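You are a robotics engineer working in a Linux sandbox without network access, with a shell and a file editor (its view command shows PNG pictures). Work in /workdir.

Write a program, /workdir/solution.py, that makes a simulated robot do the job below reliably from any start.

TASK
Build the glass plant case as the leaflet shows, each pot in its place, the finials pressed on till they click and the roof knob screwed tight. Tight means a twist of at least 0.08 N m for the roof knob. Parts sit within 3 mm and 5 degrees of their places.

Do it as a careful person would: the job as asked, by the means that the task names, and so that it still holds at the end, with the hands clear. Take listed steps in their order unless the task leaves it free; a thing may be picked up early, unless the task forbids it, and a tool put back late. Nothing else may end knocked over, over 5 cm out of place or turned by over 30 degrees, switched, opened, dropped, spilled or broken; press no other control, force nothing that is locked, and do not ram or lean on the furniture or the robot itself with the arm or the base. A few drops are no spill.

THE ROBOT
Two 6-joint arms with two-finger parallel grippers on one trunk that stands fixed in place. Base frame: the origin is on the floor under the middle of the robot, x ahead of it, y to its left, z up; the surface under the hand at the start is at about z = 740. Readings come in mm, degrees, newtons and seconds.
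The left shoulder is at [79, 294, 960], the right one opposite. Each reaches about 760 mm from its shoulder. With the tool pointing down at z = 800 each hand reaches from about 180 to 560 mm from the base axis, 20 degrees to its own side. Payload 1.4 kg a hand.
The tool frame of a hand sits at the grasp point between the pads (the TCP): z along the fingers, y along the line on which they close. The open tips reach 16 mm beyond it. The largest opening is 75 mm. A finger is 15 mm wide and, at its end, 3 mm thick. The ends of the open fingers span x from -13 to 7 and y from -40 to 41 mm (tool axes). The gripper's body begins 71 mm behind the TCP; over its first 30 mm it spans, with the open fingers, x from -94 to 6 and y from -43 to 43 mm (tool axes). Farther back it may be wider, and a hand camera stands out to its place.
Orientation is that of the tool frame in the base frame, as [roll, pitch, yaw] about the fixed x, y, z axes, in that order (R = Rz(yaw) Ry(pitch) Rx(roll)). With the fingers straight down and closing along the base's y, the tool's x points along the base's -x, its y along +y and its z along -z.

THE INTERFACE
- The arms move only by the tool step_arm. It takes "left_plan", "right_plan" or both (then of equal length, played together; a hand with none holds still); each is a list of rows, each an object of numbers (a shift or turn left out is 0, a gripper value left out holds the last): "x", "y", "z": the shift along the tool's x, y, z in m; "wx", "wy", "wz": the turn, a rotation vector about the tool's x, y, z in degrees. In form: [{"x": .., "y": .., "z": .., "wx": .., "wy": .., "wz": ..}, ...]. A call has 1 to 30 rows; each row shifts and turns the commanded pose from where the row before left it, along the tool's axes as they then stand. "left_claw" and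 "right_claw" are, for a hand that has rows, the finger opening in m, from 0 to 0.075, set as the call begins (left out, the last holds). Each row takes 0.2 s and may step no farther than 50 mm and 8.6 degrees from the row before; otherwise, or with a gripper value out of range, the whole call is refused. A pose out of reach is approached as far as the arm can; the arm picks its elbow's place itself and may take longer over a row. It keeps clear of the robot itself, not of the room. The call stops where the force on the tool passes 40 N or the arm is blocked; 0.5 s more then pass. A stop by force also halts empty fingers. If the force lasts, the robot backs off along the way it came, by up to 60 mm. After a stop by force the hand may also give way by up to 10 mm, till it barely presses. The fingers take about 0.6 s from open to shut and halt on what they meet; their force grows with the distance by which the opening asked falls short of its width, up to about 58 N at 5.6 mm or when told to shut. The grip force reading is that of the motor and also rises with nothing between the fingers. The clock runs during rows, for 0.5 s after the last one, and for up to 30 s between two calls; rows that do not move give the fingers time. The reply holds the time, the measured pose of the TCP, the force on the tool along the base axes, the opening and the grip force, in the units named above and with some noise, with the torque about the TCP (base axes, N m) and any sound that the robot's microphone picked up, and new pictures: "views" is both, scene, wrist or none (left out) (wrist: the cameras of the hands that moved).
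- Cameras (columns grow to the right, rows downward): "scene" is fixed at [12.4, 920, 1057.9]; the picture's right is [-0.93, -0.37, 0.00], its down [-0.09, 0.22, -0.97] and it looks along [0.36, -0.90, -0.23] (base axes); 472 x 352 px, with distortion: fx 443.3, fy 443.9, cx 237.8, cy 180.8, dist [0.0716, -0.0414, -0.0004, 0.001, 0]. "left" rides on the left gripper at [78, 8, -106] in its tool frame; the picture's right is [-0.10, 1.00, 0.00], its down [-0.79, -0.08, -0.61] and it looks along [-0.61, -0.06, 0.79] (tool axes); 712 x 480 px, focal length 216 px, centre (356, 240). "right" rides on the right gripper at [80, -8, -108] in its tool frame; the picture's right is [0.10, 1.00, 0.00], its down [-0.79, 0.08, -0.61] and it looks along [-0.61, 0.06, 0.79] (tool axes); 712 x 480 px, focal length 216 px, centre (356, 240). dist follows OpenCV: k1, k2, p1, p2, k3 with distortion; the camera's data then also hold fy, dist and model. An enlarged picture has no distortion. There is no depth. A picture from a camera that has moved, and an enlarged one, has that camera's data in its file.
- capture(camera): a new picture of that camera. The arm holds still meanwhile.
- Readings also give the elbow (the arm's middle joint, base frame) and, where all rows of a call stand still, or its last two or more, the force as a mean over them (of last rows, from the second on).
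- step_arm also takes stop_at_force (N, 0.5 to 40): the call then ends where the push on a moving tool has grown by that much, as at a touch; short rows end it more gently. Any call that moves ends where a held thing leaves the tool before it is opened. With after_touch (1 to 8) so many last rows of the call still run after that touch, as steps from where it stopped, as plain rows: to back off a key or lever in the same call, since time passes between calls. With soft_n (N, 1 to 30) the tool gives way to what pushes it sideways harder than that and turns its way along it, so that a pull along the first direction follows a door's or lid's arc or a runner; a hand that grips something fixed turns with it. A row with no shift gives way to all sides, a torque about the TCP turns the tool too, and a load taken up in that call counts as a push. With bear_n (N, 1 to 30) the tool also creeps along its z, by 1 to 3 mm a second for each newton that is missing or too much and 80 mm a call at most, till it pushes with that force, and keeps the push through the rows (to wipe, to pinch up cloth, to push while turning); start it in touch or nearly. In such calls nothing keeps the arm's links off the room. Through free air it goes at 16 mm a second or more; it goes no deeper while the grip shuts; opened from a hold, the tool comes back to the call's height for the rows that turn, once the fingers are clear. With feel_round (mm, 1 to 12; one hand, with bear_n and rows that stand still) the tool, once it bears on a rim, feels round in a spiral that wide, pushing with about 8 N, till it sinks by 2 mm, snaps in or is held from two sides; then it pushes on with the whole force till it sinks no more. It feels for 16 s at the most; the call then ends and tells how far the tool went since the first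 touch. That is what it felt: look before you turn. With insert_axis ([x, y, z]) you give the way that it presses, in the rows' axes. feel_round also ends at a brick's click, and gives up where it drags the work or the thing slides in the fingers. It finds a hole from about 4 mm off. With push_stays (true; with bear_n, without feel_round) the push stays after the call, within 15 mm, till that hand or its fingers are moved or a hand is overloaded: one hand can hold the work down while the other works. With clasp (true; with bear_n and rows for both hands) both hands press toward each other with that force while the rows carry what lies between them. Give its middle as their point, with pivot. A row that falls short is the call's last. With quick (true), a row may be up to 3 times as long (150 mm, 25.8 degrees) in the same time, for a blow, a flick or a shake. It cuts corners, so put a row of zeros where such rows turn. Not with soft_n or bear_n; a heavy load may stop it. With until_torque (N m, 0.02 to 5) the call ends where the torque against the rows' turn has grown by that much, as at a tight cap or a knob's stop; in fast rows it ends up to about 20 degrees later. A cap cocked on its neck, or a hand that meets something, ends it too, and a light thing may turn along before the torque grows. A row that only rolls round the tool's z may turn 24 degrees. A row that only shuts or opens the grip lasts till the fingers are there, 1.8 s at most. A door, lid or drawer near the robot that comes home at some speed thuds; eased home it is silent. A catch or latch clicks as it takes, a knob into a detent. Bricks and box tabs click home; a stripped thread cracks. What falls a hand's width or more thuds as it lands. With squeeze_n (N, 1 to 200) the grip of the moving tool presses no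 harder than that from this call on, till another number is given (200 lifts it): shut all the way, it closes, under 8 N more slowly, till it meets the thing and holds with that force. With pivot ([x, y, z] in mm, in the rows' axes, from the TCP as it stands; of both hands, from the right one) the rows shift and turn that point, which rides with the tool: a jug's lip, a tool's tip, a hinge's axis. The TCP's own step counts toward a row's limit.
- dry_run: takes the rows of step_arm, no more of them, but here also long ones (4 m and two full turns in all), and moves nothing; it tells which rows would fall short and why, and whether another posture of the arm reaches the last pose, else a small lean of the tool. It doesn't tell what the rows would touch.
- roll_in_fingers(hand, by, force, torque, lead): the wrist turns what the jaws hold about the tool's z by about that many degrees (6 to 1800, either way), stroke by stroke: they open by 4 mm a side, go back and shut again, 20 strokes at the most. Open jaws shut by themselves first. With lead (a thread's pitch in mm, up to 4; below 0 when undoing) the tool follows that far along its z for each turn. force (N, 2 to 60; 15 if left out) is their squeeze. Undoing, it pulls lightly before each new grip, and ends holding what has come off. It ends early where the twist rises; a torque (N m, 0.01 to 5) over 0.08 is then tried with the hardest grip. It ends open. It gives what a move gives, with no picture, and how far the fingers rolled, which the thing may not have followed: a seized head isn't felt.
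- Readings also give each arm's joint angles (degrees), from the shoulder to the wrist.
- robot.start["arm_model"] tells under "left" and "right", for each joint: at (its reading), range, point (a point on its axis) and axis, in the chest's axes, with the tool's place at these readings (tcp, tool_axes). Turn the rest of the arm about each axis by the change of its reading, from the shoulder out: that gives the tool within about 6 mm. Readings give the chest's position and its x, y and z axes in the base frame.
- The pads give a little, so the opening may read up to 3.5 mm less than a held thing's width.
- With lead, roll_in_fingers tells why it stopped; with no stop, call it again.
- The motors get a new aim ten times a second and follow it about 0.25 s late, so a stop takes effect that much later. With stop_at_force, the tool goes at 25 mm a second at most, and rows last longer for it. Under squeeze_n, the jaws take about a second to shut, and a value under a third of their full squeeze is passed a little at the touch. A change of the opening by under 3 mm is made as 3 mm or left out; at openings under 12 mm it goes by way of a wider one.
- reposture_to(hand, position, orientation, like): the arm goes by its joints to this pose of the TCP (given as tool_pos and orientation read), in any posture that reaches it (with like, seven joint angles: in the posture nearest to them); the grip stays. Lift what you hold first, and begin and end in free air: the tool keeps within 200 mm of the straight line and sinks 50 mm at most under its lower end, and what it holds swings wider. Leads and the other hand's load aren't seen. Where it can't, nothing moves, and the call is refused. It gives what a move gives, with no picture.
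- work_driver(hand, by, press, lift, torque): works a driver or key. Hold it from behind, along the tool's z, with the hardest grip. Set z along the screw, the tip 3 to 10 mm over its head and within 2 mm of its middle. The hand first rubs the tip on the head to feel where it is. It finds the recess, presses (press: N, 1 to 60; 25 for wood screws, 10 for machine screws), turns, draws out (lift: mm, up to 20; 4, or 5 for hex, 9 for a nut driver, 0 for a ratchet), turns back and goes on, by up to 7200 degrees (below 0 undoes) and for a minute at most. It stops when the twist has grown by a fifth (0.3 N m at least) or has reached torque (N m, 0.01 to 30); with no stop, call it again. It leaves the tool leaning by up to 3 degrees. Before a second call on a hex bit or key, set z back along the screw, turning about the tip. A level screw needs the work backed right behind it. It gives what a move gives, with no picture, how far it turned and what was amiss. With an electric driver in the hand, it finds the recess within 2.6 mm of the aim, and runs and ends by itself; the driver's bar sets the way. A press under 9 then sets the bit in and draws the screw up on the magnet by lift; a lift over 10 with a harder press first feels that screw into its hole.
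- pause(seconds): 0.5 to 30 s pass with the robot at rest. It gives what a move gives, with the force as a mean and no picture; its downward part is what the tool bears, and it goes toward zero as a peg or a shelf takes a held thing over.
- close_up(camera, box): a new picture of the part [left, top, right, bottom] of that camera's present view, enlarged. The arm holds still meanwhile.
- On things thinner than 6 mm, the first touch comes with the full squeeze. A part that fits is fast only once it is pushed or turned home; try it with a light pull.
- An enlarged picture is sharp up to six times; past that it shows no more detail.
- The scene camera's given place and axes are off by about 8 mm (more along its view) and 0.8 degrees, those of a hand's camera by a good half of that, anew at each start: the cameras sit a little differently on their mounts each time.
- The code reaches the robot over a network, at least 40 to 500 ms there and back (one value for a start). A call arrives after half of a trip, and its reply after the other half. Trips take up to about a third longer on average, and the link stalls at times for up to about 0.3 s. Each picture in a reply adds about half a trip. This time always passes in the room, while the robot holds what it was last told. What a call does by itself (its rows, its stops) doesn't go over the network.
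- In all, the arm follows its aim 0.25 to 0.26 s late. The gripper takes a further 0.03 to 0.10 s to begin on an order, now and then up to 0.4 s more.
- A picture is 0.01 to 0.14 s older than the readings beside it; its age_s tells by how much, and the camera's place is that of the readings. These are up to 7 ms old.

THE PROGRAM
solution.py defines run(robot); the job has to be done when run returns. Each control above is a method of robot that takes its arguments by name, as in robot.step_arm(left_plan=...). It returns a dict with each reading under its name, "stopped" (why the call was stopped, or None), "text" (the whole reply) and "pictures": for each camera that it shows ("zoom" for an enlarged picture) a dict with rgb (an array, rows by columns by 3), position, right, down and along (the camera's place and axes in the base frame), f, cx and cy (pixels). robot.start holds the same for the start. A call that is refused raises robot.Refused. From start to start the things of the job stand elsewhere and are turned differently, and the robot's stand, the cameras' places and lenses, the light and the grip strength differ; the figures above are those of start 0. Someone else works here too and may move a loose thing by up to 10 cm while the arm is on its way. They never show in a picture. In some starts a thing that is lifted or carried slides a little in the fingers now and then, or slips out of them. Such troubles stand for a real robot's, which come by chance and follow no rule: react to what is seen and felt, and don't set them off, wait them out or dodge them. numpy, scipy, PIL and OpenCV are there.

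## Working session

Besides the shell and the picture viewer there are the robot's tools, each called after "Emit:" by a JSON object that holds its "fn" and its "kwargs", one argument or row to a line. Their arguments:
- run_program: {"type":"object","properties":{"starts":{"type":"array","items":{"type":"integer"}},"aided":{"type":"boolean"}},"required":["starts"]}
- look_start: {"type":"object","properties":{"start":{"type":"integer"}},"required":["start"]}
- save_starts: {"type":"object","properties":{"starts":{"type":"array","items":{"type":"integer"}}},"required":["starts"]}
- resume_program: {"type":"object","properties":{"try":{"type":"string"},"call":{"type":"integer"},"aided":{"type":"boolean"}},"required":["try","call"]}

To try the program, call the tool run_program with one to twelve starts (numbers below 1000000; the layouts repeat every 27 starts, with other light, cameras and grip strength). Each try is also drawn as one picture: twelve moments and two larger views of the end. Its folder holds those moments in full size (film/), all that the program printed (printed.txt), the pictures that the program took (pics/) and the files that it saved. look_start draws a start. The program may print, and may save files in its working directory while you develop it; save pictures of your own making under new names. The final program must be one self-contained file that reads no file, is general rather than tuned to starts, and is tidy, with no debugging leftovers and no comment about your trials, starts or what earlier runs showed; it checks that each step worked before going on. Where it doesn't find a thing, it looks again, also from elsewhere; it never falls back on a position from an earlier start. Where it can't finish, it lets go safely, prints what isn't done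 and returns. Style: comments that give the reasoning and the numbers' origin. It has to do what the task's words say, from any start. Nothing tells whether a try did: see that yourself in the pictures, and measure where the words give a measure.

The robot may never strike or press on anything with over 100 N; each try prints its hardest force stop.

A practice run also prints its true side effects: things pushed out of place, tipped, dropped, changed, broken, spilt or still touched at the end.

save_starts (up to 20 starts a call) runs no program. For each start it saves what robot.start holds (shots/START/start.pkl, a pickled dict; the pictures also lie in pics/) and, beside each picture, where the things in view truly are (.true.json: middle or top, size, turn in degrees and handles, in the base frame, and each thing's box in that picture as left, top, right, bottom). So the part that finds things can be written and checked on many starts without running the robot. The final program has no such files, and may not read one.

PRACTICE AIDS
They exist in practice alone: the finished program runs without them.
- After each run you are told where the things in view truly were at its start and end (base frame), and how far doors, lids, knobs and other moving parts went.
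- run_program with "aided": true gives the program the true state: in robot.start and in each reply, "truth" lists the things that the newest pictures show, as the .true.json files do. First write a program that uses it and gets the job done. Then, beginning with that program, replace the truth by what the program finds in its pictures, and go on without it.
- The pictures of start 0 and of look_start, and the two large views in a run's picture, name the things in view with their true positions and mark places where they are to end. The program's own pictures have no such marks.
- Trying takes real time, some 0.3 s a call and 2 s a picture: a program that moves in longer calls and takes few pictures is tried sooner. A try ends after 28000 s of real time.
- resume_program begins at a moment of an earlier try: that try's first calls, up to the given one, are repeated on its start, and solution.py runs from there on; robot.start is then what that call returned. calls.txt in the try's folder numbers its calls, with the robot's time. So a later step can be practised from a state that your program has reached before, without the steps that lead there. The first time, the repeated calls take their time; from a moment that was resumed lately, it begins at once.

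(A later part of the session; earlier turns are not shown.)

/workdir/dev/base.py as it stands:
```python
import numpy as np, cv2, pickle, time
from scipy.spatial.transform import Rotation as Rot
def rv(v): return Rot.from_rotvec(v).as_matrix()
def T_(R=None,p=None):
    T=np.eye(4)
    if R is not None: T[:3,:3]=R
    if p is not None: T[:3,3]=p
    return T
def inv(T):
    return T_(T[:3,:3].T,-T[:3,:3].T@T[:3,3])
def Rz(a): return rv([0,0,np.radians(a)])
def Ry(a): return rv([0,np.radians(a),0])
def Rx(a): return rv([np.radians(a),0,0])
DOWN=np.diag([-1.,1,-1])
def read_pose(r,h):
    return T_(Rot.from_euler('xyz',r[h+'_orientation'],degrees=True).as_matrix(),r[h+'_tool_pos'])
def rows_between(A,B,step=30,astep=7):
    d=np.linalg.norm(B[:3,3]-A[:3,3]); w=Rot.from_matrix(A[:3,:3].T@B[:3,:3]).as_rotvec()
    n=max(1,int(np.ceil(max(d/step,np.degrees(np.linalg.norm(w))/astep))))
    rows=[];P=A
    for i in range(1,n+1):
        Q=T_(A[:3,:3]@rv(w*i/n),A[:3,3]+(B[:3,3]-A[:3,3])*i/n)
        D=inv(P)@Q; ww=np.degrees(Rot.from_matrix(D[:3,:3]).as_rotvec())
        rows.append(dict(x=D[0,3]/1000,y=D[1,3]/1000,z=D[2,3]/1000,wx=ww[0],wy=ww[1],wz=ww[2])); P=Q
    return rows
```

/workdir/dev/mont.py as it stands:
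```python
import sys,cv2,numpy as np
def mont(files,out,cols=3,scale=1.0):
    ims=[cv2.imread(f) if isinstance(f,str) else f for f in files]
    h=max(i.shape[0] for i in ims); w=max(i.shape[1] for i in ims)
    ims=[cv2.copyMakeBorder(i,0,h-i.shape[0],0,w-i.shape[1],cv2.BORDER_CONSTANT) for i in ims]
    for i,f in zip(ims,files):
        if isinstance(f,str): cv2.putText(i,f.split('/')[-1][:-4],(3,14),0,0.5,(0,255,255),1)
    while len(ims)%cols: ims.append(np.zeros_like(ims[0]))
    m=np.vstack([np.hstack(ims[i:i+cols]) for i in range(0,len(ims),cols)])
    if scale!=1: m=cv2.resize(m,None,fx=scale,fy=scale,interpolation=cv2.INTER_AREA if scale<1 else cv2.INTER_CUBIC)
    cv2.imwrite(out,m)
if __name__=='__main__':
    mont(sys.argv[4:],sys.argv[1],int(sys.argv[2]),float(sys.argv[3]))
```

```bash
cd /workdir; cat >> dev/base.py <<'EOF'
class Kin:
    """analytic kinematics; q = [j1,j2,j3,j4,j5,j6] in the robot's readings (deg)"""
    def __init__(s,model,chest):
        k=[0,1,3,4,5,6]
        s.at=np.array(model['at'])[k]; s.rng=np.array(model['range'])[k]
        s.pt=np.array(model['point'])[k]+chest; s.ax=np.array(model['axis'])[k]
        s.ax/=np.linalg.norm(s.ax,axis=1)[:,None]
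        u,_,vt=np.linalg.svd(np.array(model['tool_axes']).T)
        s.T0=T_(u@vt,np.array(model['tcp'])+chest)
    def frames(s,q):
        M=np.eye(4); out=[]
        for i in range(6):
            R=rv(s.ax[i]*np.radians(q[i]-s.at[i]))
            M=M@T_(R,s.pt[i]-R@s.pt[i]); out.append(M)
        return out
    def fk(s,q): return s.frames(q)[-1]@s.T0
    def jac(s,q):
        F=s.frames(q); T=F[-1]@s.T0; J=np.zeros((6,6))
        for i in range(6):
            a=F[i][:3,:3]@s.ax[i]; p=F[i][:3,:3]@s.pt[i]+F[i][:3,3]
            J[:3,i]=np.cross(a,T[:3,3]-p); J[3:,i]=a
        return T,J
    def ik(s,T,q0=None):
        q=s.at.copy() if q0 is None else np.array(q0,float)
        for it in range(40):
            C,J=s.jac(q)
            e=np.r_[T[:3,3]-C[:3,3],200*Rot.from_matrix(T[:3,:3]@C[:3,:3].T).as_rotvec()]
            if np.abs(e).max()<0.05: return q
            J=J.copy(); J[3:]*=200
            d=np.degrees(np.linalg.solve(J.T@J+25*np.eye(6),J.T@e))
            q=np.clip(q+d*min(1,20/np.abs(d).max()),s.rng[:,0]+2,s.rng[:,1]-2)
        return None
EOF
cat > dev/exp2.py <<'EOF'
LOG=[]
def run(robot):
    np.set_printoptions(precision=1,suppress=True,linewidth=200)
    cmd={h:read_pose(robot.start,h) for h in ('left','right')}
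    kin={h:Kin(robot.start['arm_model'][h],np.array([0,0,960.])) for h in cmd}
    last={}
    def go(h,B,**k):
        if kin[h].ik(B) is None: print('unreach',h,B[:3,3]); return False
        rows=rows_between(cmd[h],B)
        for i in range(0,len(rows),28):
            r=robot.step_arm(**{h+'_plan':rows[i:i+28]+[{'x':0}]*2},**k)
        cmd[h]=B; last['r']=r
        if r['stopped']: print(r['stopped'])
        return True
    def snap(h,name,targets=()):
        r=robot.capture(camera=h); p=r['pictures'][h]
        e=dict(name=name,hand=h,read={k:v for k,v in last['r'].items() if k!='pictures'},pics=[p],cmd=cmd[h].copy())
        for P,rad in targets:
            c=np.array([p['right'],p['down'],p['along']])@(np.array(P)-p['position'])
            u,v=c[:2]/c[2]*p['f']+[p['cx'],p['cy']]; w=max(rad/c[2]*p['f'],59.4); hh=w*480/712
            u=np.clip(u,w,712-w); v=np.clip(v,hh,480-hh)
            z=robot.close_up(camera=h,box=[u-w,v-hh,u+w,v+hh])
            e['pics'].append(z['pictures']['zoom'])
        LOG.append(e)
    def pose(p,yaw=0,tilt=0,side=0): return T_(Rz(yaw)@Ry(-tilt)@Rx(side)@DOWN,p)
    PL=([337,0,752],150); GR=([256,202,758],110); PA=([455,235,800],160); FR=([266,-230,745],140); RO=([432,-225,775],110); PO=([520,-362,820],130)
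    go('right',pose([300,-420,980]))
    for i,(p,y,t,s,tg) in enumerate([([370,0,900],0,0,0,[PL]),([350,40,880],-40,0,0,[PL]),([380,80,900],-90,0,0,[PL]),([380,-30,900],30,0,0,[PL]),([260,60,860],-20,20,0,[PL]),([420,0,860],0,-20,0,[PL]),
        ([290,202,880],0,0,0,[GR]),([270,230,860],-70,0,0,[GR]),([300,280,900],-80,20,0,[GR]),([330,380,900],0,0,0,[([266,353,773],50),([333,416,773],50)]),
        ([470,240,940],0,0,0,[PA]),([450,300,930],-80,10,0,[PA]),([380,260,920],0,20,0,[PA]),
        ([480,80,960],0,50,0,[([720,0,880],260),([720,110,930],100),([720,-50,930],100),([690,-70,820],100)])]):
        if go('left',pose(p,y,t,s)): snap('left',f'L{i}',tg)
    go('left',pose([300,300,980]))
    for i,(p,y,t,s,tg) in enumerate([([300,-230,900],0,0,0,[FR]),([280,-280,880],70,10,0,[FR]),([450,-225,900],0,0,0,[RO]),([420,-270,900],70,15,0,[RO]),([370,-225,860],0,20,0,[RO]),
        ([480,-350,960],0,0,0,[PO,([454,-349,880],30)]),([420,-330,940],0,15,0,[PO,([454,-349,880],30),([454,-349,760],30)]),([470,-420,940],70,20,0,[PO,([454,-349,880],30),([454,-349,760],30)]),
        ([330,-450,920],0,0,0,[]),([370,0,900],0,0,0,[PL]),([350,-40,880],40,0,0,[PL]),([380,-80,900],90,0,0,[PL])]):
        if go('right',pose(p,y,t,s)): snap('right',f'R{i}',tg)
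    pickle.dump(LOG,open('log.pkl','wb'))
EOF
cat dev/base.py dev/exp2.py > solution.py
```

```text
(no output)
```

Emit:
{"fn": "run_program", "kwargs": {
  "starts": [3]
}}

```text
start 3: the program ran to its end; ended at 102 s after 81 calls; force stops 0; side effects: none; picture: runs/006_start3/film.png
truly, at the start (base frame, mm): case plinth middle [337.0, 0.0, 752.0], turned -90.0 degrees; pot grid middle [256.0, 202.0, 758.0], turned 117.0 degrees; orange thumb pot middle [266.0, 353.0, 773.0], turned -4.0 degrees; blue thumb pot middle [333.0, 416.0, 773.0], turned -17.0 degrees; yellow thumb pot middle [218.0, 415.0, 773.0], turned -28.0 degrees; white thumb pot middle [439.0, 394.0, 773.0], turned 33.0 degrees; corner post middle [454.0, -349.0, 819.0], turned -102.0 degrees; corner post middle [499.0, -358.0, 819.0], turned -102.0 degrees; corner post middle [544.0, -368.0, 819.0], turned -102.0 degrees; corner post middle [589.0, -377.0, 819.0], turned -102.0 degrees; short pane middle [401.0, 241.0, 799.0], turned -96.0 degrees; short pane middle [437.0, 237.0, 799.0], turned -96.0 degrees; long pane middle [473.0, 234.0, 799.0], turned -96.0 degrees; long pane middle [509.0, 230.0, 799.0], turned -96.0 degrees; top frame middle [266.0, -230.0, 745.0], turned -94.0 degrees; glazed roof middle [432.0, -225.0, 775.0], turned -90.0 degrees
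truly, at the end (base frame, mm): case plinth middle [337.0, 0.0, 752.0], turned -90.0 degrees; pot grid middle [256.0, 202.0, 758.0], turned 117.0 degrees; orange thumb pot middle [266.0, 353.0, 773.0], turned -4.0 degrees; blue thumb pot middle [333.0, 416.0, 773.0], turned -17.0 degrees; yellow thumb pot middle [218.0, 415.0, 773.0], turned -28.0 degrees; white thumb pot middle [439.0, 394.0, 773.0], turned 33.0 degrees; corner post middle [454.0, -349.0, 819.0], turned -102.0 degrees; corner post middle [499.0, -358.0, 819.0], turned -102.0 degrees; corner post middle [544.0, -368.0, 819.0], turned -102.0 degrees; corner post middle [589.0, -377.0, 819.0], turned -102.0 degrees; short pane middle [401.0, 241.0, 799.0], turned -96.0 degrees; short pane middle [437.0, 237.0, 799.0], turned -96.0 degrees; long pane middle [473.0, 234.0, 799.0], turned -96.0 degrees; long pane middle [509.0, 230.0, 799.0], turned -96.0 degrees; top frame middle [266.0, -230.0, 745.0], turned -94.0 degrees; glazed roof middle [432.0, -225.0, 775.0], turned -90.0 degrees
unreach left [420.   0. 860.]
unreach right [ 480. -350.  960.]
```

```bash
cd /workdir; D=$(ls -d runs/* | tail -1); echo $D; cat $D/printed.txt | cut -c1-220; python3 - <<EOF
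import pickle,cv2,sys
sys.path.insert(0,'dev')
from mont import mont
L=pickle.load(open('$D/log.pkl','rb'))
import os
os.makedirs('pics/s3',exist_ok=True)
for e in L:
    for i,p in enumerate(e['pics']):
        cv2.imwrite(f"pics/s3/{e['name']}_{i}.png",p['rgb'][:,:,::-1])
mont([f'pics/s3/L{i}_1.png' for i in [0,1,4,6,7,8]],'pics/m.png',3,0.9)
EOF
```

```text
runs/006_start3
unreach left [420.   0. 860.]
unreach right [ 480. -350.  960.]
```

View /workdir/pics/m.png

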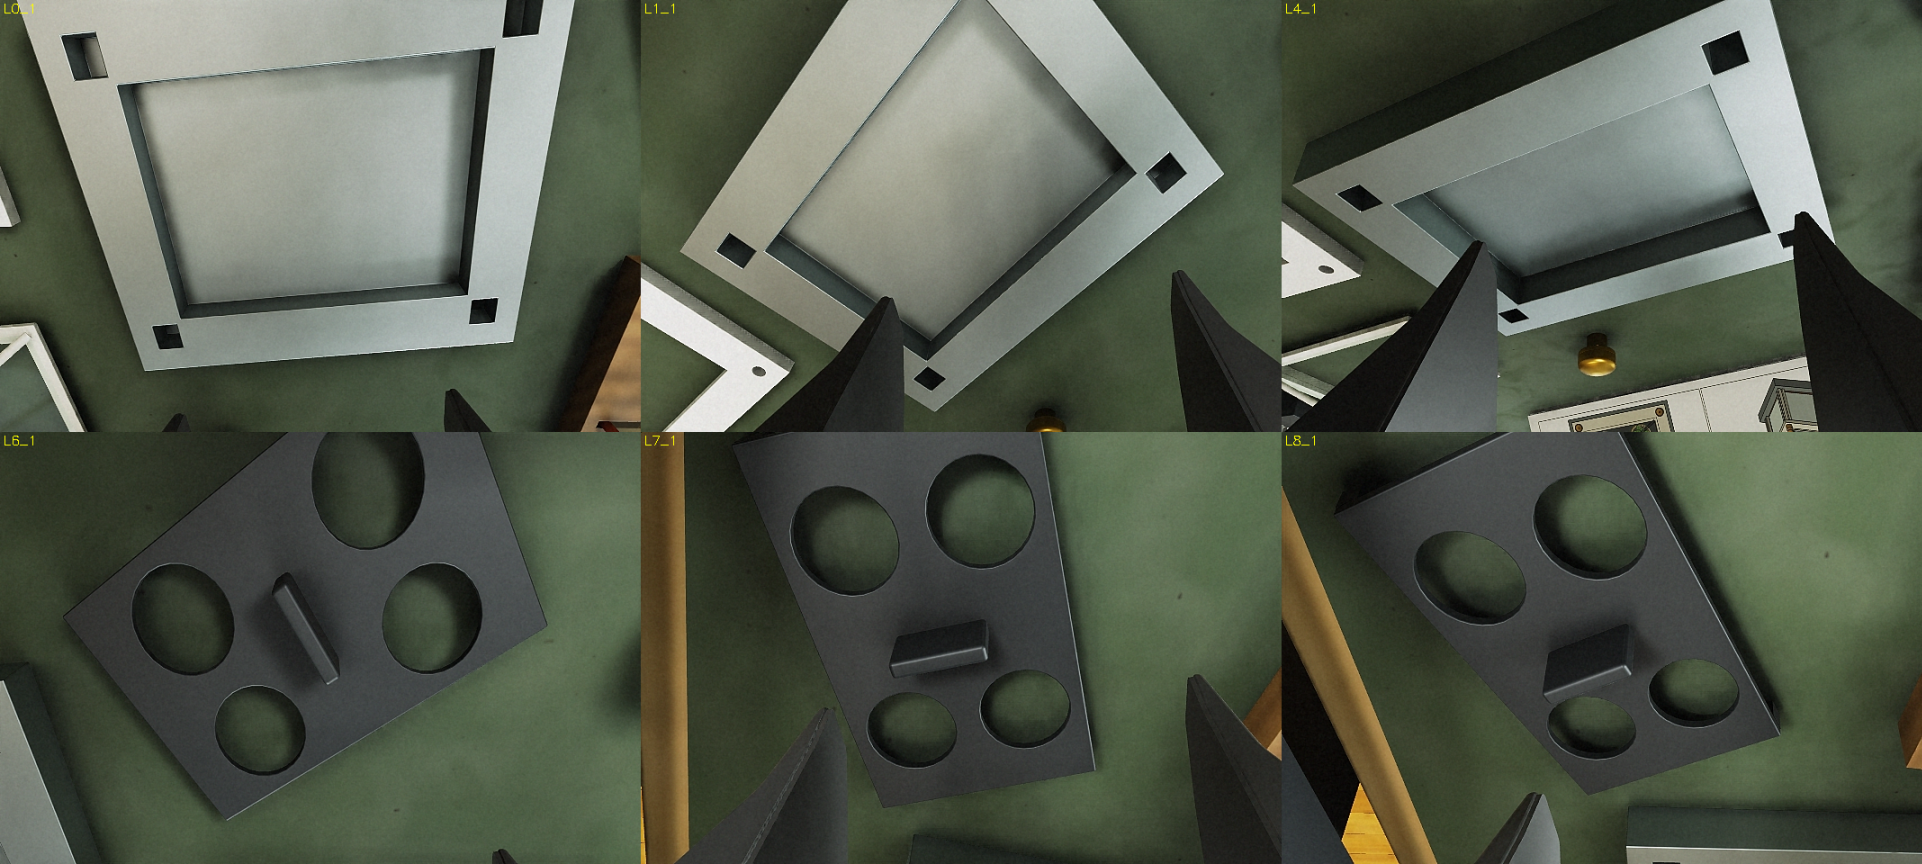

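```bash
cd /workdir; python3 dev/mont.py pics/m.png 3 0.9 pics/s3/{L13_1,L13_2,L13_3,L13_4,L9_1,L11_1}.png;  python3 dev/mont.py pics/m2.png 3 0.9 pics/s3/{R0_1,R3_1,R4_1,R6_1,R6_2,R6_3,R7_2,R7_3,R8_0}.png
```

```text
(no output)
```

View /workdir/pics/m.png

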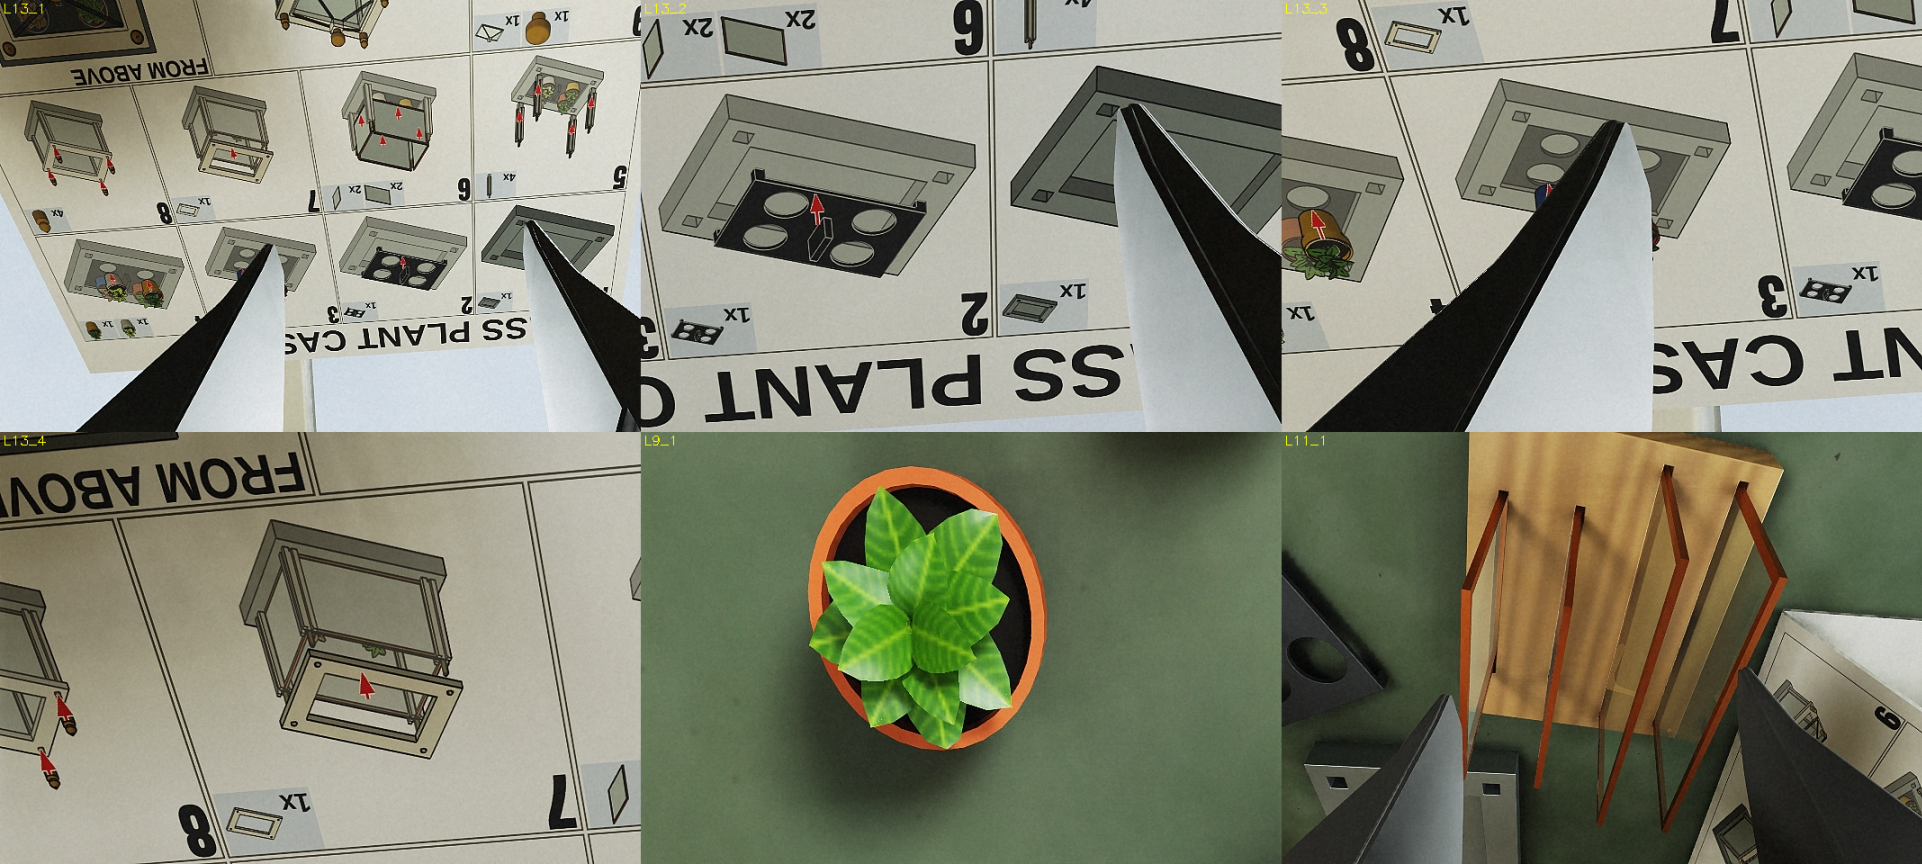

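View /workdir/pics/m2.png

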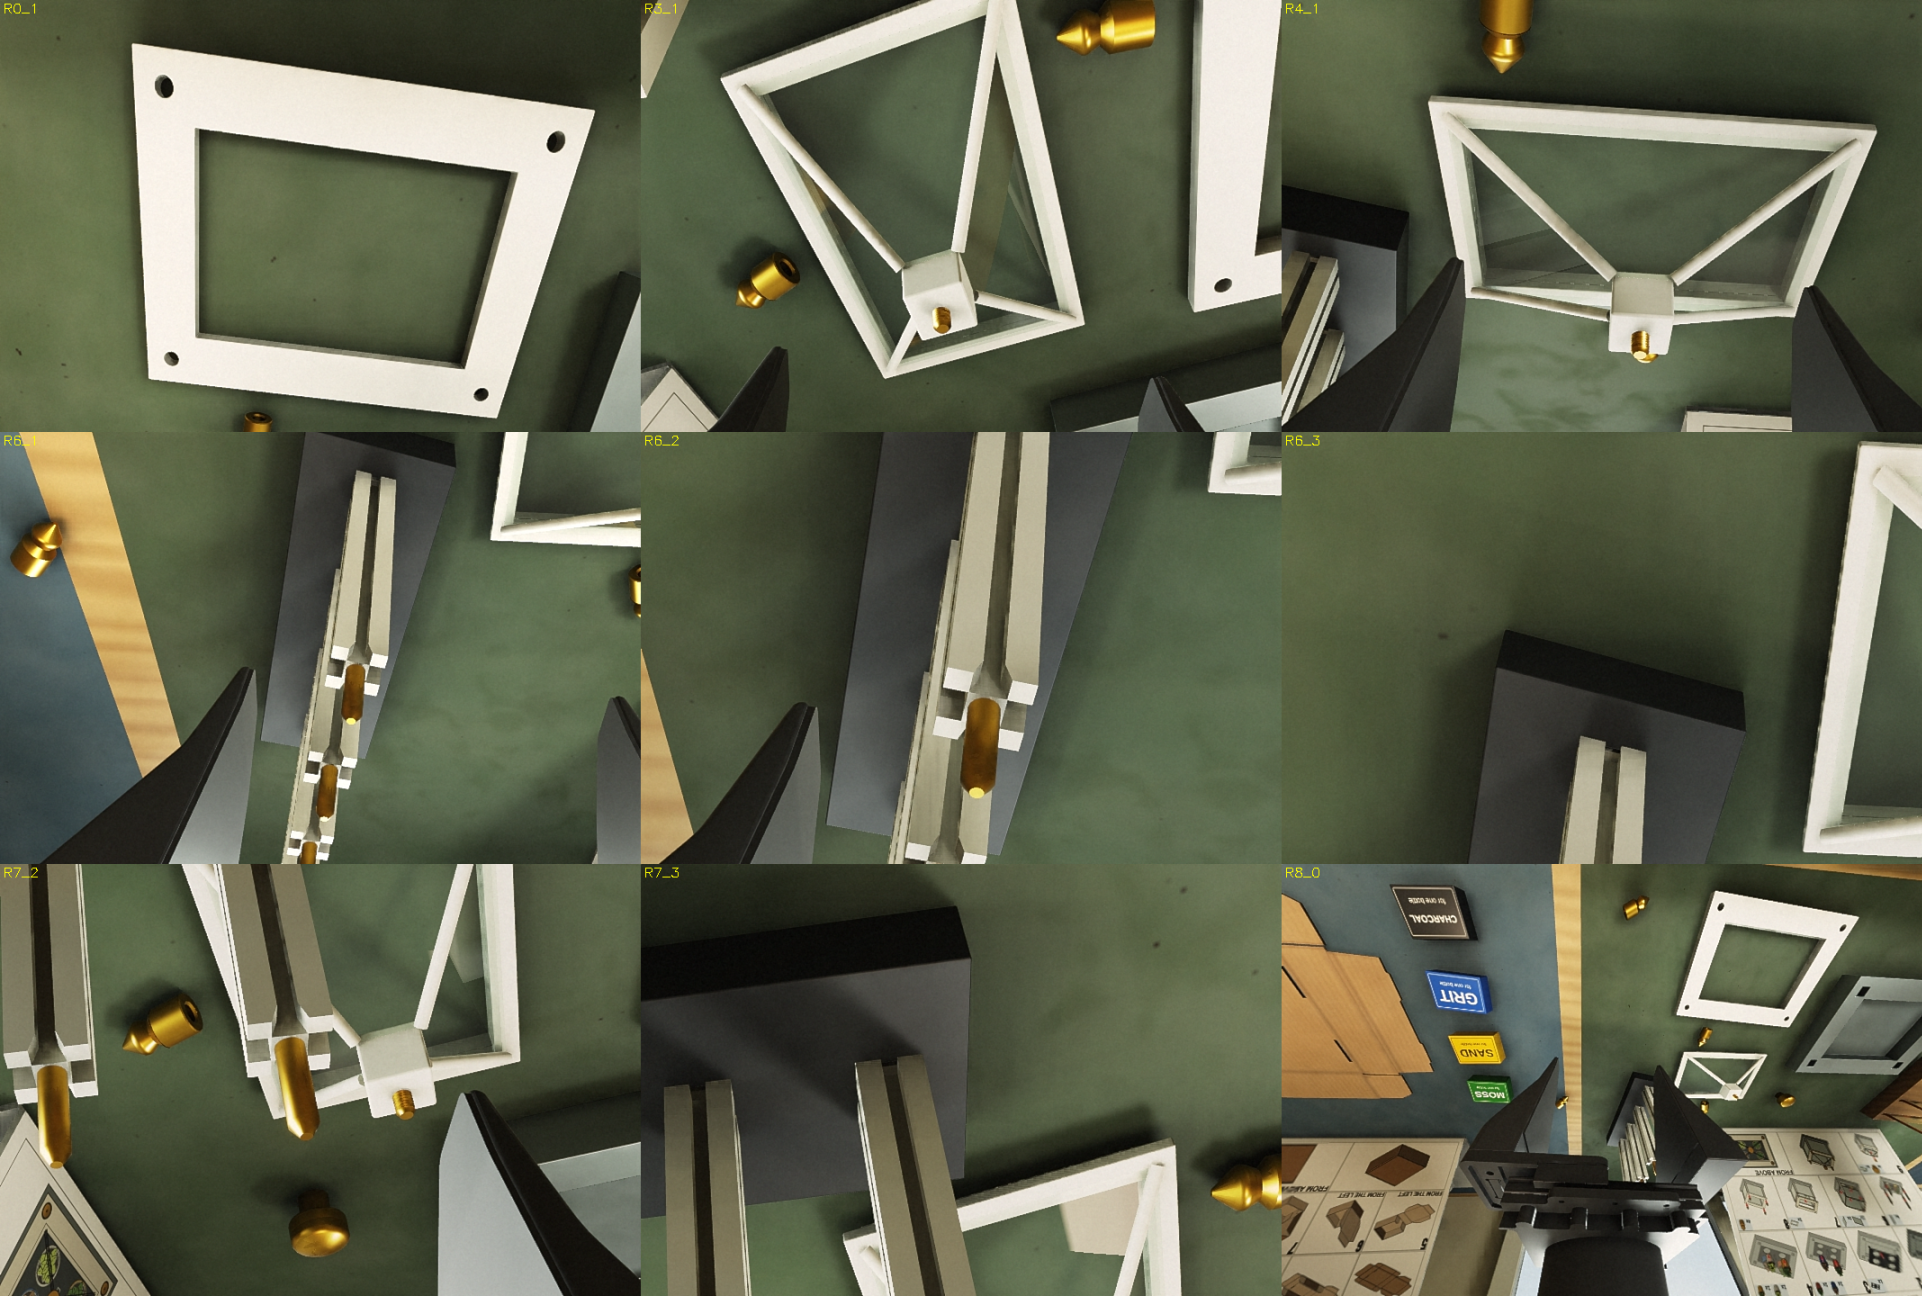

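```bash
cd /workdir; cat > dev/fit0.py <<'EOF'
import sys; sys.path.insert(0,'/workdir/dev')
from base import *
from scipy.optimize import least_squares
np.set_printoptions(precision=2,suppress=True,linewidth=200)
def camT(p):
    R=np.array([p['right'],p['down'],p['along']]).T; u,_,vt=np.linalg.svd(R)
    return T_(u@vt,p['position'])
def proj(p,X): return X[:,:2]/X[:,2:]*p['f']+[p['cx'],p['cy']]
def app(T,P): return P@T[:3,:3].T+T[:3,3]
def seg(a,b,n1,n2,step=3,m=0.8):
    a=np.array(a,float);b=np.array(b,float);L=np.linalg.norm(b-a);n=max(2,int(round(L/step))) if step>0 else -step
    s=(m+(L-2*m)*(np.arange(n)+.5)/n)/L
    return np.c_[a+s[:,None]*(b-a),np.tile(np.r_[(b-a)/L,n1,n2],(n,1))]
def rect(cx,cy,hx,hy,z,sgn=1,n=-20,up=1):
    o=[]
    for s in(1,-1):
        o.append(seg([cx-hx,cy+s*hy,z],[cx+hx,cy+s*hy,z],[0,0,up],[0,s*sgn,0],n))
        o.append(seg([cx+s*hx,cy-hy,z],[cx+s*hx,cy+hy,z],[0,0,up],[s*sgn,0,0],n))
    return np.vstack(o)
def circ(cx,cy,r,z,sgn=1,n=24,up=1):
    a=np.arange(n)*2*np.pi/n;c,s=np.cos(a),np.sin(a);o=0*a
    return np.c_[cx+r*c,cy+r*s,z+o,-s,c,o,o,o,o+up,sgn*c,sgn*s,o]
def prep(p):
    if 'g' not in p: p['g']=cv2.GaussianBlur(np.sqrt(p['rgb'].astype(np.float32))*16,(0,0),0.8)
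    return p['g']
def search(p,uv,nrm,rad):
    g=prep(p); s=np.arange(-rad-1,rad+1.01,0.5)
    m=(uv[:,None,:]+s[None,:,None]*nrm[:,None,:]).astype(np.float32)
    tan=np.c_[-nrm[:,1],nrm[:,0]].astype(np.float32)
    prof=sum(cv2.remap(g,m[...,0]+k*tan[:,:1],m[...,1]+k*tan[:,1:],cv2.INTER_LINEAR,borderMode=cv2.BORDER_REPLICATE) for k in(-2,0,2))/3
    d=np.linalg.norm(prof[:,2:]-prof[:,:-2],axis=2); s=s[1:-1]
    w=d*np.exp(-(s/rad)**2*1.0); pk=(d[:,1:-1]>=d[:,2:])&(d[:,1:-1]>d[:,:-2])
    i=np.argmax(w[:,1:-1]*pk,1)+1; k=np.arange(len(i))
    a,b,c=d[k,i-1],d[k,i],d[k,i+1]
    return s[i]+0.25*(a-c)/np.minimum(a-2*b+c,-1e-6),b*pk[k,i-1]
def draw(p,T,E,vis=None,img=None,col=(255,0,255)):
    img=p['rgb'][:,:,::-1].copy() if img is None else img
    X=app(T,E[:,:3]); uv=proj(p,X)
    for (u,v),ok in zip(uv,visible(T,E) if vis is None else vis):
        if ok and abs(u)<3000 and abs(v)<3000: cv2.circle(img,(int(round(u*8)),int(round(v*8))),6,col,-1,cv2.LINE_AA,3)
    return img
def visible(T,E):
    c=inv(T)[:3,3]; d=c-E[:,:3]; d/=np.linalg.norm(d,axis=1)[:,None]
    return ((d*E[:,6:9]).sum(1)>0.05)|((d*E[:,9:12]).sum(1)>0.05)
def match(p,T,E,rad,vis=None):
    X=app(T,E[:,:3]); uv=proj(p,X); t=proj(p,app(T,E[:,:3]+0.1*E[:,3:6]))-uv
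    n=np.c_[-t[:,1],t[:,0]]/(np.linalg.norm(t,axis=1)[:,None]+1e-9)
    H,W=p['rgb'].shape[:2]
    ok=(visible(T,E) if vis is None else vis)&(X[:,2]>10)&(uv>3).all(1)&(uv<[W-4,H-4]).all(1)
    i=np.where(ok)[0]
    if not len(i): return i,uv[i],n[i]
    o,st=search(p,uv[i],n[i],rad); g=st>2.5
    return i[g],(uv[i]+o[:,None]*n[i])[g],n[i][g]
def dT(x): return T_(rv(np.radians(x[3:6])),x[:3])
def ba(views,model,shape,free,rads=(12,8,5,3,2,2),visf=None):
    """views: list of [pics,T(cam<-obj)]"""
    shape=dict(shape)
    for rad in rads:
        E=model(**shape); M=[[match(p,T,E,rad,visf(T,E,shape) if visf else None) for p in ps] for ps,T in views]
        def res(x):
            sh=dict(shape); 
            for k,v in zip(free,x): sh[k]+=v
            E=model(**sh); r=[]
            for j,(ps,T) in enumerate(views):
                TT=T@dT(x[len(free)+6*j:][:6])
                for p,(i,uv,n) in zip(ps,M[j]): r.append(((proj(p,app(TT,E[i,:3]))-uv)*n).sum(1))
            return np.concatenate(r+[x*0.02])
        s=least_squares(res,np.zeros(len(free)+6*len(views)),loss='cauchy',f_scale=max(rad/5,0.4),max_nfev=12)
        for k,v in zip(free,s.x): shape[k]+=v
        for j,v in enumerate(views): v[1]=v[1]@dT(s.x[len(free)+6*j:][:6])
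    print('med res',np.median(np.abs(s.fun)),len(s.fun),{k:round(float(v),2) for k,v in shape.items()})
    return shape
def coarse(p,T,E,rng=90,rots=range(-6,7,2)):
    """rotate the camera about its centre so that the edges fit best"""
    g=cv2.GaussianBlur(prep(p),(0,0),3); gx=cv2.Sobel(g,-1,1,0); gy=cv2.Sobel(g,-1,0,1)
    best=(-1,None); vis=visible(T,E); E=E[vis][::2]
    A=np.arange(-7,7.01,0.35)
    for c in rots:
      for a in A:
        for b in A:
            TT=T_(rv(np.radians([a,b,c])))@T
            uv=proj(p,app(TT,E[:,:3])); t=proj(p,app(TT,E[:,:3]+0.1*E[:,3:6]))-uv; t/=np.linalg.norm(t,axis=1)[:,None]
            ok=(uv>0).all(1)&(uv<[711,479]).all(1); u,v=uv[ok].astype(int).T
            s=np.minimum(np.linalg.norm(gx[v,u]*t[ok,1:]-gy[v,u]*t[ok,:1],axis=1),30).sum()
            if s>best[0]: best=(s,TT)
    return best[1]
EOF
cat > dev/m_plinth.py <<'EOF'
from fit0 import *
from mont import mont
L={e['name']:e for e in pickle.load(open('/workdir/runs/006_start3/log.pkl','rb'))}
def plinth(rx,ry,sx,sy,s,fl):
    E=[rect(0,0,98,73,24,n=-30),rect(0,0,rx,ry,24,-1,n=-30)]
    for a in(1,-1):
        for b in (1,-1): E.append(rect(a*sx,b*sy,s,s,24,-1,n=-5))
    f=rect(0,0,rx,ry,fl,-1,n=-20); f[:,6:9]=0; E.append(f)
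    return np.vstack(E)
sh=dict(rx=71,ry=46,sx=80,sy=55,s=5.5,fl=6)
W=T_(Rz(-90),[337,0,740]); V=[];N=['L0','L1','L2','L3','L4','R9','R10','R11']
for n in N:
    e=L[n]; T=inv(camT(e['pics'][0]))@W
    T=coarse(e['pics'][1],T,plinth(**sh)[:240],rots=(-4,0,4)); V.append([e['pics'][1:],T])
ba(V,lambda **k:plinth(**k)[:240],sh,[],rads=(25,15,8))
sh=ba(V,plinth,sh,list(sh))
for n,(ps,T) in zip(N,V):
    C=W@inv(T); C0=camT(ps[0]); h=L[n]['hand']; tool=read_pose(L[n]['read'],h)
    tt=C@inv(C0)@tool
    print(n,'cam dp',C[:3,3]-C0[:3,3],'tcp dp',tt[:3,3]-tool[:3,3],'w base',np.degrees(Rot.from_matrix(C[:3,:3]@C0[:3,:3].T).as_rotvec()),'w tool',np.degrees(Rot.from_matrix(tool[:3,:3].T@tt[:3,:3]).as_rotvec()),L[n]['read'][h+'_joint angles'])
mont([draw(ps[0],T,plinth(**sh)) for ps,T in V[:6]],'/workdir/pics/m.png',3,0.8)
EOF
cd dev; time python3 m_plinth.py
```

```text
med res 0.38158527679808885 1696 {'rx': 71.0, 'ry': 46.0, 'sx': 80.0, 'sy': 55.0, 's': 5.5, 'fl': 6.0}
med res 0.14846272124337492 2415 {'rx': 71.38, 'ry': 46.19, 'sx': 80.14, 'sy': 55.09, 's': 6.35, 'fl': 5.34}
L0 cam dp [ 1.08 -3.18 -3.31] tcp dp [ 4.28  0.61 -1.08] w base [ 0.98 -1.63  1.38] w tool [-0.99 -1.63 -1.37] [40.5, 46.5, 0.0, 57.8, 75.4, 90.1, 40.3]
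L1 cam dp [-0.64 -6.11 -0.83] tcp dp [ 4.06 -2.72 -0.01] w base [ 1.05 -1.79  1.39] w tool [-1.95 -0.7  -1.39] [41.7, 38.9, 0.0, 75.3, 65.8, 90.1, 1.8]
L2 cam dp [-5.28 -7.92  2.68] tcp dp [-0.13 -6.12  1.11] w base [ 1.01 -1.9   1.12] w tool [-1.9   1.   -1.13] [39.6, 33.6, 0.0, 79.3, 67.4, 90.0, -50.4]
L3 cam dp [ 0.5  -0.85 -4.48] tcp dp [ 2.72  2.74 -1.77] w base [ 0.98 -1.64  1.36] w tool [-0.04 -1.91 -1.37] [40.6, 49.4, 0.0, 52.8, 77.9, 90.0, 70.6]
L4 cam dp [ 0.41 -4.7  -0.23] tcp dp [ 3.64 -1.52  2.45] w base [ 0.16 -1.54  1.64] w tool [-1.19 -1.4  -1.31] [52.1, 7.6, 0.0, 124.2, 31.0, 100.3, 30.7]
R9 cam dp [ 6.3  -8.35  7.55] tcp dp [ -1.15 -18.91   2.21] w base [-3.69  3.94 -2.63] w tool [3.68 3.93 2.66] [40.3, 45.7, 0.0, 58.6, 75.3, 89.7, 40.1]
R10 cam dp [10.26 15.17 11.13] tcp dp [4.18 4.27 3.45] w base [-4.28  4.36 -2.8 ] w tool [0.49 6.08 2.82] [41.5, 39.0, 0.0, 75.3, 66.1, 89.9, 1.8]
R11 cam dp [ 5.71 -0.39  3.62] tcp dp [ 3.71 -4.23  1.1 ] w base [-2.26  2.93 -2.67] w tool [-2.93  2.25  2.67] [39.5, 33.6, 0.0, 79.0, 67.7, 90.0, -50.5]
real	0m8.462s
user	0m13.013s
sys	0m0.232s
```

View /workdir/pics/m.png

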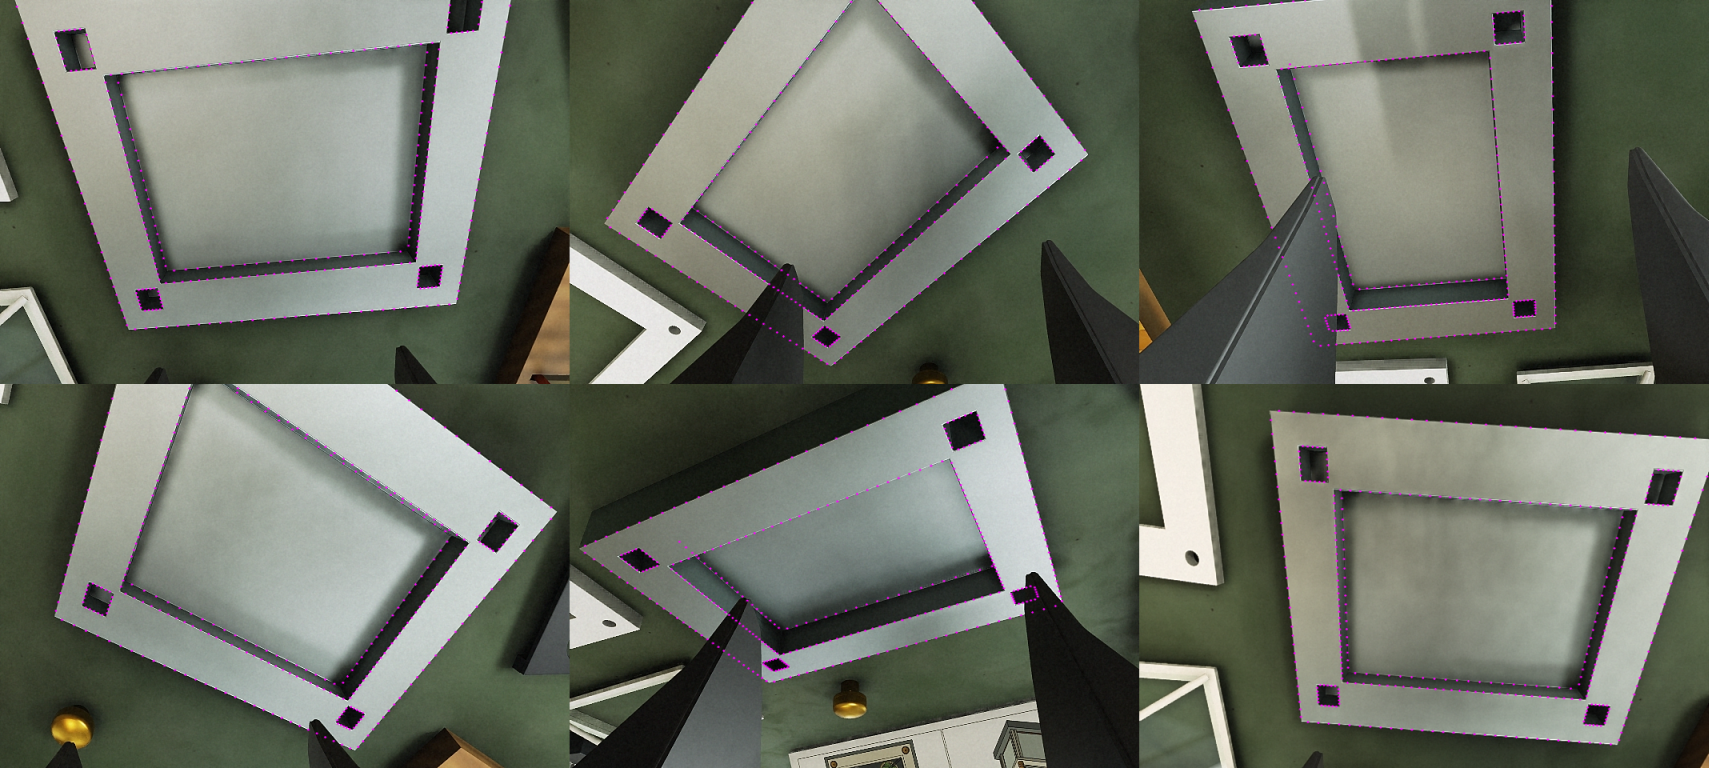

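```bash
cd /workdir; cat > dev/exp3.py <<'EOF'
LOG=[]
def run(robot):
    np.set_printoptions(precision=1,suppress=True,linewidth=200)
    cmd={h:read_pose(robot.start,h) for h in ('left','right')}
    kin={h:Kin(robot.start['arm_model'][h],np.array([0,0,960.])) for h in cmd}
    last={}; mount={}
    for h in cmd:
        p=robot.start['pictures'][h]; mount[h]=inv(cmd[h])@T_(np.array([p['right'],p['down'],p['along']]).T,p['position'])
    def go(h,B,**k):
        if kin[h].ik(B) is None: print('unreach',h,B[:3,3]); return False
        rows=rows_between(cmd[h],B)
        for i in range(0,len(rows),28):
            r=robot.step_arm(**{h+'_plan':rows[i:i+28]+[{'x':0}]*2},**k)
        cmd[h]=B; last['r']=r
        if r['stopped']: print(r['stopped'])
        return True
    def pose(p,yaw=0,tilt=0,side=0): return T_(Rz(yaw)@Ry(-tilt)@Rx(side)@DOWN,p)
    def zoom(h,P,rad):
        c=(inv(cmd[h]@mount[h])@np.r_[P,1])[:3]
        u,v=c[:2]/c[2]*216+[356,240]; w=np.clip(rad/c[2]*216,59.4,356); hh=w*480/712
        u=np.clip(u,w,712-w); v=np.clip(v,hh,480-hh)
        return robot.close_up(camera=h,box=[u-w,v-hh,u+w,v+hh])['pictures']['zoom']
    def log(name,h,pics,**k): LOG.append(dict(name=name,hand=h,read={k:v for k,v in last['r'].items() if k!='pictures'},pics=pics,cmd=cmd[h].copy(),**k))
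    rng=np.random.default_rng(0)
    go('right',pose([300,-420,980]))
    for h,sg,tgs in (('left',1,[[337,0,764],[256,202,757]]),('right',-1,[[337,0,764],[266,-230,750]])):
        n=0
        while n<32:
            k=int(n%3==2); P=np.array(tgs[k],float)
            p=P+[rng.uniform(-120,120),rng.uniform(-120,120),0]; p[2]=rng.uniform(880,980)
            if p[0]>380 and abs(p[1])>100: p[2]=max(p[2],930)
            B=pose(p,rng.uniform(-130,130),rng.uniform(-25,50),rng.uniform(-15,15))
            c=(inv(B@mount[h])@np.r_[P,1])[:3]; u,v=c[:2]/c[2]*216+[356,240]
            if c[2]<0 or abs(u-356)>140 or not 70<v<175 or np.hypot(p[0]-60,p[1]-sg*300)<200 or kin[h].ik(B) is None: continue
            if np.degrees(Rot.from_matrix(cmd[h][:3,:3].T@B[:3,:3]).magnitude())>100: continue
            if not go(h,B): continue
            log(f'{h[0]}{n}',h,[zoom(h,P,200 if k==0 or h=='right' else 150)],k=k); n+=1
        go(h,pose([330,sg*250,1000],0,0))
        for w in (75,50,25,0):
            go(h,cmd[h],**{h+'_claw':w/1000}); go(h,cmd[h])
            pics=[robot.capture(camera=h)['pictures'][h],robot.close_up(camera=h,box=[236,160,476,322])['pictures']['zoom']]
            log(f'{h[0]}w{w}',h,pics)
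        go(h,pose([300,sg*380,1000]),**{h+'_claw':0.075})
    sc=robot.start['pictures']['scene']; print(sc['position'],sc['along'])
    for i,(y,t,w) in enumerate([(20,0,75),(-70,0,75),(-70,0,10),(110,0,75)]):
        if go('left',pose([400,400,950],y,t),left_claw=w/1000):
            go('left',cmd['left'])
            c=np.array([sc['right'],sc['down'],sc['along']])@(np.array([400,400,1030])-sc['position']); u,v=c[:2]/c[2]*sc['f']+[sc['cx'],sc['cy']]
            print(u,v); W=170/c[2]*sc['f']
            log(f'sc{i}','left',[robot.close_up(camera='scene',box=[max(0,u-W),max(0,v-W*.75),min(472,u+W),v+W*.75])['pictures']['zoom']])
    pickle.dump(LOG,open('log.pkl','wb'))
EOF
cat dev/base.py dev/exp3.py > solution.py
```

```text
(no output)
```

Emit:
{"fn": "run_program", "kwargs": {
  "starts": [3,30]
}}

```text
start 3: the program ran to its end; ended at 281 s after 177 calls; force stops 0; side effects: none; picture: runs/007_start3/film.png
truly, at the start (base frame, mm): case plinth middle [337.0, 0.0, 752.0], turned -90.0 degrees; pot grid middle [256.0, 202.0, 758.0], turned 117.0 degrees; orange thumb pot middle [266.0, 353.0, 773.0], turned -4.0 degrees; blue thumb pot middle [333.0, 416.0, 773.0], turned -17.0 degrees; yellow thumb pot middle [218.0, 415.0, 773.0], turned -28.0 degrees; white thumb pot middle [439.0, 394.0, 773.0], turned 33.0 degrees; corner post middle [454.0, -349.0, 819.0], turned -102.0 degrees; corner post middle [499.0, -358.0, 819.0], turned -102.0 degrees; corner post middle [544.0, -368.0, 819.0], turned -102.0 degrees; corner post middle [589.0, -377.0, 819.0], turned -102.0 degrees; short pane middle [401.0, 241.0, 799.0], turned -96.0 degrees; short pane middle [437.0, 237.0, 799.0], turned -96.0 degrees; long pane middle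 [473.0, 234.0, 799.0], turned -96.0 degrees; long pane middle [509.0, 230.0, 799.0], turned -96.0 degrees; top frame middle [266.0, -230.0, 745.0], turned -94.0 degrees; glazed roof middle [432.0, -225.0, 775.0], turned -90.0 degrees
truly, at the end (base frame, mm): case plinth middle [337.0, 0.0, 752.0], turned -90.0 degrees; pot grid middle [256.0, 202.0, 758.0], turned 117.0 degrees; orange thumb pot middle [266.0, 353.0, 773.0], turned -4.0 degrees; blue thumb pot middle [333.0, 416.0, 773.0], turned -17.0 degrees; yellow thumb pot middle [218.0, 415.0, 773.0], turned -28.0 degrees; white thumb pot middle [439.0, 394.0, 773.0], turned 33.0 degrees; corner post middle [454.0, -349.0, 819.0], turned -102.0 degrees; corner post middle [499.0, -358.0, 819.0], turned -102.0 degrees; corner post middle [544.0, -368.0, 819.0], turned -102.0 degrees; corner post middle [589.0, -377.0, 819.0], turned -102.0 degrees; short pane middle [401.0, 241.0, 799.0], turned -96.0 degrees; short pane middle [437.0, 237.0, 799.0], turned -96.0 degrees; long pane middle [473.0, 234.0, 799.0], turned -96.0 degrees; long pane middle [509.0, 230.0, 799.0], turned -96.0 degrees; top frame middle [266.0, -230.0, 745.0], turned -94.0 degrees; glazed roof middle [432.0, -225.0, 775.0], turned -90.0 degrees
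[-119.8  824.9 1217.7] [ 0.5 -0.8 -0.4]
86.97473089064704 119.69054304984509
86.97473089064704 119.69054304984509
86.97473089064704 119.69054304984509
86.97473089064704 119.69054304984509

start 30: the program ran to its end; ended at 276 s after 177 calls; force stops 0; side effects: none; picture: runs/007_start30/film.png
truly, at the start (base frame, mm): case plinth middle [337.0, 0.0, 752.0], turned -90.0 degrees; pot grid middle [256.0, 202.0, 758.0], turned 117.0 degrees; orange thumb pot middle [266.0, 353.0, 773.0], turned -4.0 degrees; blue thumb pot middle [333.0, 416.0, 773.0], turned -17.0 degrees; yellow thumb pot middle [218.0, 415.0, 773.0], turned -28.0 degrees; white thumb pot middle [439.0, 394.0, 773.0], turned 33.0 degrees; corner post middle [454.0, -349.0, 819.0], turned -102.0 degrees; corner post middle [499.0, -358.0, 819.0], turned -102.0 degrees; corner post middle [544.0, -368.0, 819.0], turned -102.0 degrees; corner post middle [589.0, -377.0, 819.0], turned -102.0 degrees; short pane middle [401.0, 241.0, 799.0], turned -96.0 degrees; short pane middle [437.0, 237.0, 799.0], turned -96.0 degrees; long pane middle [473.0, 234.0, 799.0], turned -96.0 degrees; long pane middle [509.0, 230.0, 799.0], turned -96.0 degrees; top frame middle [266.0, -230.0, 745.0], turned -94.0 degrees; glazed roof middle [432.0, -225.0, 775.0], turned -90.0 degrees
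truly, at the end (base frame, mm): case plinth middle [337.0, 0.0, 752.0], turned -90.0 degrees; pot grid middle [256.0, 202.0, 758.0], turned 117.0 degrees; orange thumb pot middle [266.0, 353.0, 773.0], turned -4.0 degrees; blue thumb pot middle [333.0, 416.0, 773.0], turned -17.0 degrees; yellow thumb pot middle [218.0, 415.0, 773.0], turned -28.0 degrees; white thumb pot middle [439.0, 394.0, 773.0], turned 33.0 degrees; corner post middle [454.0, -349.0, 819.0], turned -102.0 degrees; corner post middle [499.0, -358.0, 819.0], turned -102.0 degrees; corner post middle [544.0, -368.0, 819.0], turned -102.0 degrees; corner post middle [589.0, -377.0, 819.0], turned -102.0 degrees; short pane middle [401.0, 241.0, 799.0], turned -96.0 degrees; short pane middle [437.0, 237.0, 799.0], turned -96.0 degrees; long pane middle [473.0, 234.0, 799.0], turned -96.0 degrees; long pane middle [509.0, 230.0, 799.0], turned -96.0 degrees; top frame middle [266.0, -230.0, 745.0], turned -94.0 degrees; glazed roof middle [432.0, -225.0, 775.0], turned -90.0 degrees
[ -364.8 -1154.7  1295.9] [ 0.5  0.8 -0.3]
187.63616227229818 91.62927067115771
187.63616227229818 91.62927067115771
187.63616227229818 91.62927067115771
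187.63616227229818 91.62927067115771
```

```bash
cd /workdir; D=$(ls -d runs/* | tail -1); echo $D; cat $D/printed.txt | cut -c1-220; python3 - <<EOF
import pickle,cv2,sys
sys.path.insert(0,'dev')
from mont import mont
L={e['name']:e for e in pickle.load(open('$D/log.pkl','rb'))}
mont([L[n]['pics'][-1]['rgb'][:,:,::-1].copy() for n in ['lw75','lw25','lw0'] ]+[cv2.resize(L[n]['pics'][-1]['rgb'][:,:,::-1].copy(),None,fx=1.36,fy=1.36) for n in ['sc0','sc1','sc2'] if n in L],'pics/m.png',3,0.85)
EOF
```

```text
runs/007_start30
[ -364.8 -1154.7  1295.9] [ 0.5  0.8 -0.3]
187.63616227229818 91.62927067115771
187.63616227229818 91.62927067115771
187.63616227229818 91.62927067115771
187.63616227229818 91.62927067115771
```

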